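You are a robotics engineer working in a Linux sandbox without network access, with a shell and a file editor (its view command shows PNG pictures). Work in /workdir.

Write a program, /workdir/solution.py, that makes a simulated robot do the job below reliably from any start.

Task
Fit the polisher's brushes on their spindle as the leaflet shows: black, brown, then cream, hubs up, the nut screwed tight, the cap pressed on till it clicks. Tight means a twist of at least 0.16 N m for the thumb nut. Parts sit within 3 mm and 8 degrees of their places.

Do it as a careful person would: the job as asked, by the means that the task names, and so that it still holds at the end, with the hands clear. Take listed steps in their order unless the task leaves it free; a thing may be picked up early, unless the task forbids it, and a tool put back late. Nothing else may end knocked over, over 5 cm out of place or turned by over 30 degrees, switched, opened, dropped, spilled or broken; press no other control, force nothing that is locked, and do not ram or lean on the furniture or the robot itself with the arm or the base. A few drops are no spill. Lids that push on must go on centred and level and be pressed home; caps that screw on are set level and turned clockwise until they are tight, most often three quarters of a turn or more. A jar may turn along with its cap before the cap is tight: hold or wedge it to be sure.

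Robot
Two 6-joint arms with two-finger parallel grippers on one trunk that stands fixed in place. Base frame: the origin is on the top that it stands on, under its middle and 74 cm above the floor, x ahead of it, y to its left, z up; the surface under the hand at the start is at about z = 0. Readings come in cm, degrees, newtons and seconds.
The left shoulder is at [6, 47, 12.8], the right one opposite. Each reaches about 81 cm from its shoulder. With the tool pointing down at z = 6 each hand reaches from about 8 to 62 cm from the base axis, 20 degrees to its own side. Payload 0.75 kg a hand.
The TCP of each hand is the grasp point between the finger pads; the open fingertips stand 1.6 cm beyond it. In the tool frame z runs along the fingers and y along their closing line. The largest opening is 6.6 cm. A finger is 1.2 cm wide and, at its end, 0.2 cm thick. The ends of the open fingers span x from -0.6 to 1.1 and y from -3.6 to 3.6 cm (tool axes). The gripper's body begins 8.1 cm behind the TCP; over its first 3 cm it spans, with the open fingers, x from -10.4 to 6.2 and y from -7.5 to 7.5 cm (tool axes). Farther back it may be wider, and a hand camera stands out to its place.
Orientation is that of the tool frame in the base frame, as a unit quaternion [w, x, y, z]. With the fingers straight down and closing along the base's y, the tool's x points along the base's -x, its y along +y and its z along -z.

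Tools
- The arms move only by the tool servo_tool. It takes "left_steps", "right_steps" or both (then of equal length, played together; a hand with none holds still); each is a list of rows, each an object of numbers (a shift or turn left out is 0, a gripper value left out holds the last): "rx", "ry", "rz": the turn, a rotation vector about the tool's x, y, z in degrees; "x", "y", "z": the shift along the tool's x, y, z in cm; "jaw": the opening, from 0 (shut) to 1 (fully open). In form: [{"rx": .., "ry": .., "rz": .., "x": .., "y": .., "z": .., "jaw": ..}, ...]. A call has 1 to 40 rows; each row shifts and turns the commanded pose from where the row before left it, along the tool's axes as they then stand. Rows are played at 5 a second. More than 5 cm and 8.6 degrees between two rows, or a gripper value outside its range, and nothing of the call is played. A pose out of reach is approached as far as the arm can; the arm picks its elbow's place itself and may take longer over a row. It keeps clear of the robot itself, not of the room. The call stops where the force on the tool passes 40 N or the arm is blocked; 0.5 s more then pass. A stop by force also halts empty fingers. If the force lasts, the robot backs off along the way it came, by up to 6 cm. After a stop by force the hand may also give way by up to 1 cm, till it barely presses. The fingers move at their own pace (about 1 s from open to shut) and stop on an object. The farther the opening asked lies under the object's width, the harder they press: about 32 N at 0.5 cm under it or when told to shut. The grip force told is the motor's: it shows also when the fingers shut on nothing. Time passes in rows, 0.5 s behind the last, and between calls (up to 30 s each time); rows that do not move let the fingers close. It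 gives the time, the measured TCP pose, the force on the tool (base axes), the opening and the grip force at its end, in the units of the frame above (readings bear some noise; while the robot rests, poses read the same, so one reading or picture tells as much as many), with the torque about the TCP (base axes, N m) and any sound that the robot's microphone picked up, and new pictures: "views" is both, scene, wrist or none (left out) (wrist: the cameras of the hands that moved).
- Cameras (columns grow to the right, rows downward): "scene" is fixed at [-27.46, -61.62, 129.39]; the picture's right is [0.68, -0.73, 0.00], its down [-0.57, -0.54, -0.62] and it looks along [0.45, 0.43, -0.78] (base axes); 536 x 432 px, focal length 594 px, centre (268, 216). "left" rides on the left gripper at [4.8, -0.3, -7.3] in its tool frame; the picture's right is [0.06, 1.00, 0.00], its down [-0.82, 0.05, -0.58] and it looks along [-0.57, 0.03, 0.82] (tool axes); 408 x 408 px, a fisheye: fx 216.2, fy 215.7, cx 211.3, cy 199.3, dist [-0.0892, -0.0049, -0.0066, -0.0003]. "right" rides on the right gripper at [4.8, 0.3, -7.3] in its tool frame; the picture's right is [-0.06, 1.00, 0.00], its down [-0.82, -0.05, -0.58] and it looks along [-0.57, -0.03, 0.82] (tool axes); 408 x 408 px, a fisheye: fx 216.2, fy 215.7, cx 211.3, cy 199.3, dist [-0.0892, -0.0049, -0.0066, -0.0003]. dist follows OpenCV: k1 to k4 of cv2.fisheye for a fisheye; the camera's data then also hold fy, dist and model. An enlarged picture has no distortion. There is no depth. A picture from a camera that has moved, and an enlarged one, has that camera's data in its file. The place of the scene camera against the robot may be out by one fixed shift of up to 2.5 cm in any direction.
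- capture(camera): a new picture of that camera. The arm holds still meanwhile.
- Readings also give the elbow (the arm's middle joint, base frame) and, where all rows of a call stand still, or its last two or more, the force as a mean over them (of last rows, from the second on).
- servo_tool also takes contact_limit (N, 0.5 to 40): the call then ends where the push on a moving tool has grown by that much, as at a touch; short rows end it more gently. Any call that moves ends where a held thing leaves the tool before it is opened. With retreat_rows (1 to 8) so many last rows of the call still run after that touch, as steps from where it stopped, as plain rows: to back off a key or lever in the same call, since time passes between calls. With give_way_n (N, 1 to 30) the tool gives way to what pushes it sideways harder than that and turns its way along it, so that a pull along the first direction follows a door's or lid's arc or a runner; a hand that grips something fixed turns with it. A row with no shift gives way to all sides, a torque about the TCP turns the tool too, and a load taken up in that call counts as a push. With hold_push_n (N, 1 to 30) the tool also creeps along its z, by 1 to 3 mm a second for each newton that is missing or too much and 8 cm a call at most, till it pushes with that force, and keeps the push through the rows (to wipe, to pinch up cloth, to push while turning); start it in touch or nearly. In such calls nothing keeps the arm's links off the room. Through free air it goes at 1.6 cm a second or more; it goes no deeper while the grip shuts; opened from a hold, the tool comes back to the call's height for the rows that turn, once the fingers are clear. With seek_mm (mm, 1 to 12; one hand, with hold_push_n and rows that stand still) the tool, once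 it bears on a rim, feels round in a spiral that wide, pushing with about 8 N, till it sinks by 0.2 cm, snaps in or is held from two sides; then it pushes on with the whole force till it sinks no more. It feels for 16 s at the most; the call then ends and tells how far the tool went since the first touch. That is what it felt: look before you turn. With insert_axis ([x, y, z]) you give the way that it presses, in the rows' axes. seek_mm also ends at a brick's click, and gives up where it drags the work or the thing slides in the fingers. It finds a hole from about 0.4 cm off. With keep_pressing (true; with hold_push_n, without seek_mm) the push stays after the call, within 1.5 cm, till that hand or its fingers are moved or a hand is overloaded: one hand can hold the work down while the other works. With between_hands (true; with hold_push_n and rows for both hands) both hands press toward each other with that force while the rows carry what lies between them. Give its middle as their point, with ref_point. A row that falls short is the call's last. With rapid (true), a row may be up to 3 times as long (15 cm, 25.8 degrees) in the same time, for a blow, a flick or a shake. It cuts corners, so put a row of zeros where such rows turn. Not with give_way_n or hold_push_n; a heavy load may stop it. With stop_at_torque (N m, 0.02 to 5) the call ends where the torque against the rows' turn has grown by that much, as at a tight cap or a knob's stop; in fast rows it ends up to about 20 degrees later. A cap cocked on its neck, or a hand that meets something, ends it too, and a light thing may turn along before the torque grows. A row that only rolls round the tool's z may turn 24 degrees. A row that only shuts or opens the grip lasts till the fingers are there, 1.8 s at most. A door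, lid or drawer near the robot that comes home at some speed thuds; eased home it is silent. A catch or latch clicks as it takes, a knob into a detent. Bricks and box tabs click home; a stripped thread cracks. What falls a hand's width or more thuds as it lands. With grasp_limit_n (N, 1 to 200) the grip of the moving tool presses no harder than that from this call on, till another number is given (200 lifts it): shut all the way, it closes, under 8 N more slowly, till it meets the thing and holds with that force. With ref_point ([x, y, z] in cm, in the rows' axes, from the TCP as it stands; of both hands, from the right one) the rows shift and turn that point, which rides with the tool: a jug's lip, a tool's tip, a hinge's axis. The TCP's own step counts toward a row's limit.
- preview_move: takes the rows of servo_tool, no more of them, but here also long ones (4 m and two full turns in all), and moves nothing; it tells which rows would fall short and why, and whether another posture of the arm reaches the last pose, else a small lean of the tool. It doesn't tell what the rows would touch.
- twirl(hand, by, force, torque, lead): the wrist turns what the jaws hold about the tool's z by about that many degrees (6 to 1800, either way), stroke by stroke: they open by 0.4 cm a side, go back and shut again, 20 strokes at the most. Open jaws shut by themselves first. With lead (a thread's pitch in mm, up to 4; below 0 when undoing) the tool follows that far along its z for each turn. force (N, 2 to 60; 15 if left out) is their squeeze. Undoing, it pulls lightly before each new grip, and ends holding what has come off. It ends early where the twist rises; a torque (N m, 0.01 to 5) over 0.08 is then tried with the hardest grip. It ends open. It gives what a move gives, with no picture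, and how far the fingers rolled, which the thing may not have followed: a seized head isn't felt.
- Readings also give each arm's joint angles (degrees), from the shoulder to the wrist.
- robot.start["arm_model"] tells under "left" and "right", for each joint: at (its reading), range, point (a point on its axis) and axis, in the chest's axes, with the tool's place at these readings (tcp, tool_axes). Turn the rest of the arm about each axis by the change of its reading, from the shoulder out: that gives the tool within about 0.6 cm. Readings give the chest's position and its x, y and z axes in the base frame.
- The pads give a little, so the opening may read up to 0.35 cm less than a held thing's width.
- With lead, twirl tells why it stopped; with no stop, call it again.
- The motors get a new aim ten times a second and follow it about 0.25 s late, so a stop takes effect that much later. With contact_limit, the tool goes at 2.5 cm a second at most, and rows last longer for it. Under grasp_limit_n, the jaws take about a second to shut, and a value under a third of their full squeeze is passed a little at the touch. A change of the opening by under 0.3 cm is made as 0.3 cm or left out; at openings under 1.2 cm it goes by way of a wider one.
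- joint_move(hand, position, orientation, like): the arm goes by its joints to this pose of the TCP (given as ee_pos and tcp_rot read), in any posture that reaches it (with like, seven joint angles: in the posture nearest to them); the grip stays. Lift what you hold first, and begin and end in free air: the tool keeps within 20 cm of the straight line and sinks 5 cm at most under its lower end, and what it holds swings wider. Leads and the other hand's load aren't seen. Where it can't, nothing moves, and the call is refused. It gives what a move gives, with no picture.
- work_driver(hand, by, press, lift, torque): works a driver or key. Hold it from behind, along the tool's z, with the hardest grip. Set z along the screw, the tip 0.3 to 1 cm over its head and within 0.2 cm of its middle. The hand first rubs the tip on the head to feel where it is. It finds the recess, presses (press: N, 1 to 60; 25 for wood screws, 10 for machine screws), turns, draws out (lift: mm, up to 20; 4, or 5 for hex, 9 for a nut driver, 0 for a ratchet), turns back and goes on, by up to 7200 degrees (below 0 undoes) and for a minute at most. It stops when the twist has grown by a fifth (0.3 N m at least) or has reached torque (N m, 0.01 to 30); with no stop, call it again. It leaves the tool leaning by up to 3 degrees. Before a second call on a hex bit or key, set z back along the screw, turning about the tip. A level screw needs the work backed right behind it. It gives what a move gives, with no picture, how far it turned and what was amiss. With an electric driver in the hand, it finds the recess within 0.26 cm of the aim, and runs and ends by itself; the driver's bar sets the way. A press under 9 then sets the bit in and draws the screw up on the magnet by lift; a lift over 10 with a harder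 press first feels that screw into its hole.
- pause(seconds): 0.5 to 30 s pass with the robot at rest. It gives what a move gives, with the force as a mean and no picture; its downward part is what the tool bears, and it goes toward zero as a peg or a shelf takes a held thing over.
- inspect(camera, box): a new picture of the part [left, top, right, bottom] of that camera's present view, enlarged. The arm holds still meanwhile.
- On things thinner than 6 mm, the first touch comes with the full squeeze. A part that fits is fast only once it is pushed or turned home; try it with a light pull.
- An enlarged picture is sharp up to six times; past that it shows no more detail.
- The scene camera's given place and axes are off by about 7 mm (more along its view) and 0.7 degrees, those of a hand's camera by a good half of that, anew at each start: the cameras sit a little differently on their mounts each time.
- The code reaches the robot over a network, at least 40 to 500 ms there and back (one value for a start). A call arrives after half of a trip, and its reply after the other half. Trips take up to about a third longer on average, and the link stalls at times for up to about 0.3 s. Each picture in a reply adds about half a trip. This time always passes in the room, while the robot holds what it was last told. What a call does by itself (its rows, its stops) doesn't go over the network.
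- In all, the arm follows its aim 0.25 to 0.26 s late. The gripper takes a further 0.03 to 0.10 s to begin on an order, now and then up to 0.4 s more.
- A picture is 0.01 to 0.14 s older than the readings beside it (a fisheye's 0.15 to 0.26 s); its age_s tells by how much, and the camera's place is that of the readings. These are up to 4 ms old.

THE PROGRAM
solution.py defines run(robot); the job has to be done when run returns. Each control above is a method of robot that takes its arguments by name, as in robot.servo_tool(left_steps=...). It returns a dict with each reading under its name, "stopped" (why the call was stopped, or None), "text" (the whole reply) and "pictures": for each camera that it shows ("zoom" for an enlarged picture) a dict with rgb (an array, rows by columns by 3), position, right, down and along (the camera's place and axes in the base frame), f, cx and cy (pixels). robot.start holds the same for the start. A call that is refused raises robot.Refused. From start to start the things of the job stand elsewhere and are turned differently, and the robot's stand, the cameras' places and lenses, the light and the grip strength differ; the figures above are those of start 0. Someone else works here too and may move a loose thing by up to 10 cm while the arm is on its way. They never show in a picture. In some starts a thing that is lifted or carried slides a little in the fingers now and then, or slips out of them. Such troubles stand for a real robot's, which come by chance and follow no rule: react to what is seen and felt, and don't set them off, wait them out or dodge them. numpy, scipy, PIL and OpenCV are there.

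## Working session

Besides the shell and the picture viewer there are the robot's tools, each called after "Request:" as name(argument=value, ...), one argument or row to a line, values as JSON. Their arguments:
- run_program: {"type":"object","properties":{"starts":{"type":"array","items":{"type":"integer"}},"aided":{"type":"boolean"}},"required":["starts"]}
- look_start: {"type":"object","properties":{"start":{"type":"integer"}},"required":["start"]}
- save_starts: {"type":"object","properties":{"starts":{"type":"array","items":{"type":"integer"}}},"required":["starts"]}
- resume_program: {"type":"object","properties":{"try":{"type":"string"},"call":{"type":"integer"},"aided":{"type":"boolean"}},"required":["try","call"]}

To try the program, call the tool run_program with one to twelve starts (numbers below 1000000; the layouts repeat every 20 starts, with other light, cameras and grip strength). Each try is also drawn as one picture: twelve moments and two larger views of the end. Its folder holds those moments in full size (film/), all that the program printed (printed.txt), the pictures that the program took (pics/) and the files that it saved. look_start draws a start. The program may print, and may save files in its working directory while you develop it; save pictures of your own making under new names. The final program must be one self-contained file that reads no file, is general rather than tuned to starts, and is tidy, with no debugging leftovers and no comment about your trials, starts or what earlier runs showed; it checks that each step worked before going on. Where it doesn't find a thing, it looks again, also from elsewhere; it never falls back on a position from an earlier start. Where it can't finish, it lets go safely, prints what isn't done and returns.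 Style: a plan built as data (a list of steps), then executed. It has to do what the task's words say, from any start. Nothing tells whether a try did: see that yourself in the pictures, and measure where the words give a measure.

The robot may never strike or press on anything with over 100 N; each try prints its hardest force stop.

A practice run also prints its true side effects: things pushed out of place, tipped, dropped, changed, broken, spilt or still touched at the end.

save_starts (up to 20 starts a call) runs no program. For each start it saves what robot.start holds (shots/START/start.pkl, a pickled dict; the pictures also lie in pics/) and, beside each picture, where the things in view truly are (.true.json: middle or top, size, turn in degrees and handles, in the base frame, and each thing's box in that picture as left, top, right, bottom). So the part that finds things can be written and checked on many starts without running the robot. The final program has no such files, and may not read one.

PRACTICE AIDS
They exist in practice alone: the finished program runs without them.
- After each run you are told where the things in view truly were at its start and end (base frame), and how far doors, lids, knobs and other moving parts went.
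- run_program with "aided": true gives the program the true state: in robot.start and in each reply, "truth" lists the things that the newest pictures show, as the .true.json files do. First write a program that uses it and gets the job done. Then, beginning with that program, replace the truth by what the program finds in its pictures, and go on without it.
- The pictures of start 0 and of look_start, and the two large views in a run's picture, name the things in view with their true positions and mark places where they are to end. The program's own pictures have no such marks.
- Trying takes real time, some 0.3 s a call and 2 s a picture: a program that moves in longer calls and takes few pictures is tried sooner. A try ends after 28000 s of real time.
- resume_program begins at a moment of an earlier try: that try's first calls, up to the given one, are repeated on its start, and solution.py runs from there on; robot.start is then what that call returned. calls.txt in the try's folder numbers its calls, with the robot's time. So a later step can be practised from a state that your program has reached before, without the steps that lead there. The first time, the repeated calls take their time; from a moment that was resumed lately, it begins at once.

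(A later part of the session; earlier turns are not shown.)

View /workdir/dev/s.png

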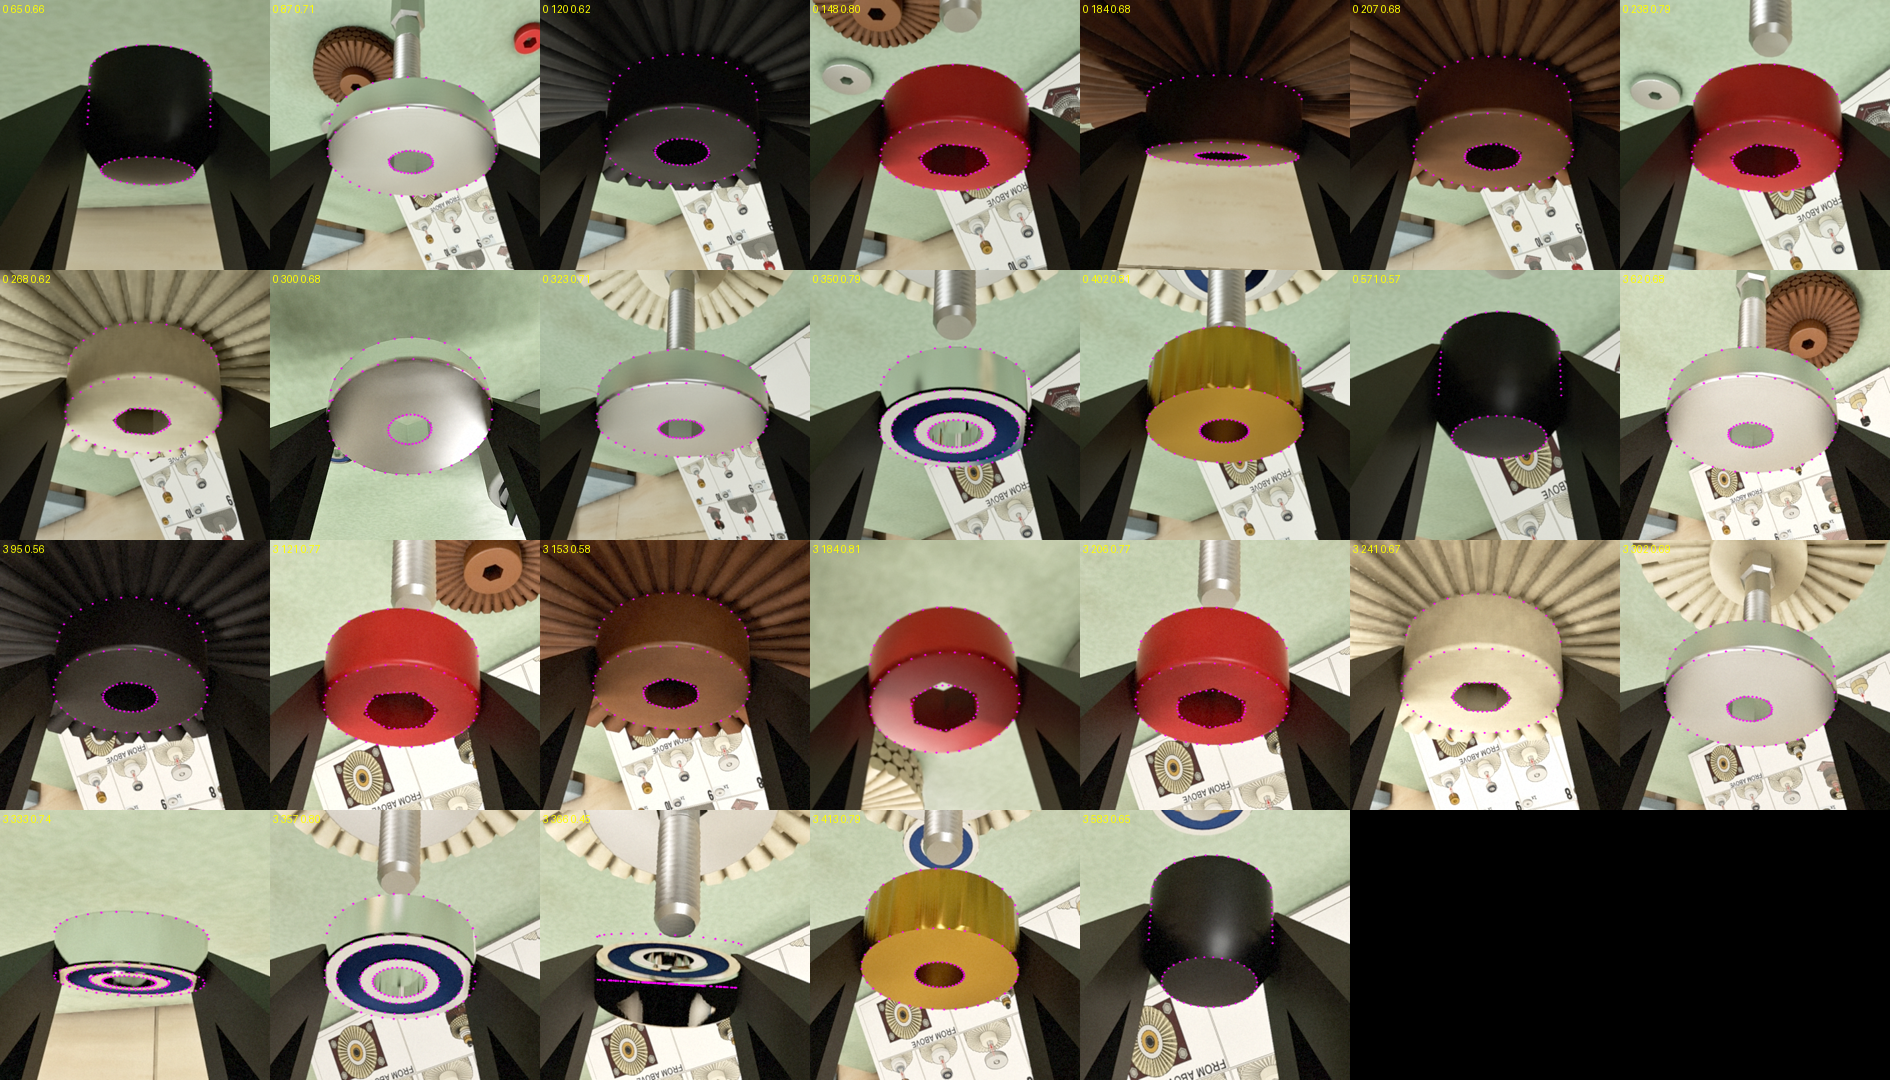

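```bash
cd /workdir && python3 dev/m3.py 22 0,3 tip "" 5 380; cp dev/s.png dev/s1.png; python3 dev/m3.py 22 0,3 close;  cp dev/s.png dev/s2.png; python3 dev/m3.py 22 0,3 height
```

```text
0 46 tip [36.49  1.38 21.8 ] q 0.56  t 0.1
0 46 tip [36.53  1.41 21.8 ] q 0.61  t 0.0
0 46 tip [36.53  1.44 21.8 ] q 0.56  t 0.0
0 46 tip [36.53  1.49 21.8 ] q 0.55  t 0.0
0 46 tip [36.6  1.5 21.8] q 0.51  t 0.0
3 46 tip [35.64 11.15 21.8 ] q 0.55  t 0.0
3 46 tip [35.72 11.13 21.8 ] q 0.56  t 0.0
3 46 tip [35.76 11.22 21.8 ] q 0.57  t 0.0
3 46 tip [35.78 11.29 21.8 ] q 0.56  t 0.0
3 46 tip [35.01  9.97 21.8 ] q 0.27  t 0.0
0 54 cap [30.41  1.87 -0.24] q 0.74 (array([-0.81, -0.47,  0.24]), 0, 24.0) t 0.0
0 78 flange [16.15  7.38  0.  ] q 0.71 (array([-0.65, -0.18,  0.05]), 0, 45.0) t 0.0
0 109 black brush [54.79 13.35 -0.04] q 0.65 (array([-0.59, -0.75,  0.04]), 0, 49.0) t 0.0
0 138 spacer [54.92 -1.58 -0.11] q 0.70 (array([-0.72, -0.72,  0.11]), 0, 39.0) t 0.1
0 171 brown brush [ 42.49 -16.38  -0.14] q 0.72 (array([-0.79, -0.52,  0.14]), 0, 36.0) t 0.0
0 197 brown brush [45.62 60.03  0.01] q 0.58 (array([-0.02, -0.63, -0.01]), 0, 14.0) t 0.0
0 228 spacer [44.04 23.43 -0.01] q 0.71 (array([-0.54, -0.63,  0.01]), 0, 47.0) t 0.1
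0 259 cream brush [40.14 37.6   0.1 ] q 0.57 (array([-0.34, -0.6 , -0.1 ]), 0, 12.0) t 0.0
0 291 flange [ 45.46 -29.     0.17] q 0.66 (array([-0.66, -0.4 , -0.12]), 0, 19.0) t 0.0
0 313 flange [ 10.07 -10.29  -0.1 ] q 0.69 (array([-0.67, -0.11,  0.15]), 0, 17.0) t 0.0
0 340 bearing [16.7  -1.71  0.08] q 0.73 (array([-0.7 , -0.29, -0.03]), 0, 19.0) t 0.1
0 389 thumb nut [26.34 21.4   0.09] q 0.78 (array([-0.54, -0.3 , -0.09]), 0, 43.0) t 0.0
0 562 cap [48.27 48.05 -0.31] q 0.78 (array([-0.47, -0.65,  0.31]), 0, 15.0) t 0.0
3 53 flange [32.77 -1.95  0.23] q 0.66 (array([ 0.13, -0.15, -0.18]), 0, 15.0) t 0.0
3 84 black brush [43.06 30.93  0.26] q 0.57 (array([ 0.54, -0.43, -0.26]), 0, 57.0) t 0.0
3 111 spacer [30.65 33.45  0.02] q 0.68 (array([ 0.35, -0.25, -0.02]), 0, 49.0) t 0.1
3 144 brown brush [50.09  3.69  0.25] q 0.66 (array([ 0.21, -0.39, -0.25]), 0, 8.0) t 0.0
3 175 spacer [ 30.73 -30.91   0.05] q 0.72 (array([-0.13,  0.01, -0.05]), 0, 34.0) t 0.1
3 197 spacer [12.11  0.38  0.29] q 0.73 (array([ 0.19,  0.02, -0.29]), 0, 5.0) t 0.1
3 229 cream brush [ 9.95 14.98  0.4 ] q 0.70 (array([ 0.25, -0.18, -0.4 ]), 0, 55.0) t 0.0
3 263 flange [14.37 29.19  0.13] q 0.73 (array([ 0.53,  0.01, -0.08]), 0, 14.0) t 0.0
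3 291 flange [14.37 29.21  0.14] q 0.72 (array([ 0.53, -0.01, -0.09]), 0, 14.0) t 0.0
3 323 bearing [27.95  9.25  0.27] q 0.78 (array([ 0.35, -0.35, -0.22]), 0, 3.0) t 0.1
3 346 bearing [47.87 45.88  0.15] q 0.80 (array([ 0.63, -0.38, -0.1 ]), 0, 41.0) t 0.1
3 404 thumb nut [18.47 -5.94  0.33] q 0.72 (array([ 0.13, -0.06, -0.33]), 0, 19.0) t 0.1
3 573 cap [23.49  2.37  0.1 ] q 0.79 (array([ 0.11, -0.07, -0.1 ]), 0, 59.0) t 0.0
0 102 flange 3.0 2.97 q 0.52 (array([-0.69, -0.47,  0.08]), 0, 30.0) t 0.0
0 131 black brush 3.9 3.6 q 0.37 (array([-0.69, -0.47,  0.3 ]), 0, 31.0) t 0.0
0 163 spacer 7.5 7.56 q 0.51 (array([-0.69, -0.47, -0.06]), 0, 31.0) t 0.0
0 221 brown brush 8.7 8.5 q 0.44 (array([-0.69, -0.47,  0.2 ]), 0, 30.0) t 0.0
0 252 spacer 12.3 12.29 q 0.55 (array([-0.69, -0.47,  0.01]), 0, 31.0) t 0.0
0 283 cream brush 13.5 13.43 q 0.37 (array([-0.69, -0.47,  0.07]), 0, 29.0) t 0.0
0 333 flange 17.1 17.06 q 0.40 (array([-0.69, -0.47,  0.09]), 0, 29.0) t 0.0
0 364 bearing 18.5 18.71 q 0.50 (array([-0.69, -0.47, -0.06]), 0, 43.0) t 0.0
0 382 bearing 18.0 18.04 q 0.49 (array([-0.69, -0.47, -0.09]), 0, 43.0) t 0.0
0 416 thumb nut 19.9 19.94 q 0.52 (array([-0.69, -0.47, -0.04]), 0, 50.0) t 0.0
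0 583 cap 20.9 20.95 q 0.66 (array([-0.69, -0.47, -0.05]), 0, 17.0) t 0.0
3 77 flange 3.0 3.28 q 0.47 (array([ 0.22, -0.36, -0.23]), 0, 30.0) t 0.0
3 104 black brush 3.9 4.14 q 0.36 (array([ 0.22, -0.36, -0.24]), 0, 31.0) t 0.0
3 137 spacer 7.5 7.75 q 0.44 (array([ 0.22, -0.36, -0.25]), 0, 32.0) t 0.0
3 167 brown brush 8.7 8.92 q 0.38 (array([ 0.22, -0.36, -0.22]), 0, 36.0) t 0.0
3 222 spacer 12.3 12.58 q 0.47 (array([ 0.22, -0.36, -0.28]), 0, 30.0) t 0.0
3 255 cream brush 13.5 13.74 q 0.45 (array([ 0.22, -0.36, -0.24]), 0, 28.0) t 0.0
3 315 flange 17.1 17.43 q 0.41 (array([ 0.22, -0.36, -0.28]), 0, 25.0) t 0.0
3 379 bearing 18.5 20.4 q 0.04 (array([ 3.22, -3.86, -4.55]), 180, 22.0) t 0.0
3 397 bearing 18.0 21.41 q -0.01 (array([ 3.22, -3.86, -5.56]), 180, 22.0) t 0.0
3 426 thumb nut 19.9 20.23 q 0.56 (array([ 0.22, -0.36, -0.33]), 0, 47.0) t 0.0
3 591 cap 20.9 21.18 q 0.65 (array([ 0.22, -0.36, -0.28]), 0, 24.0) t 0.0
```

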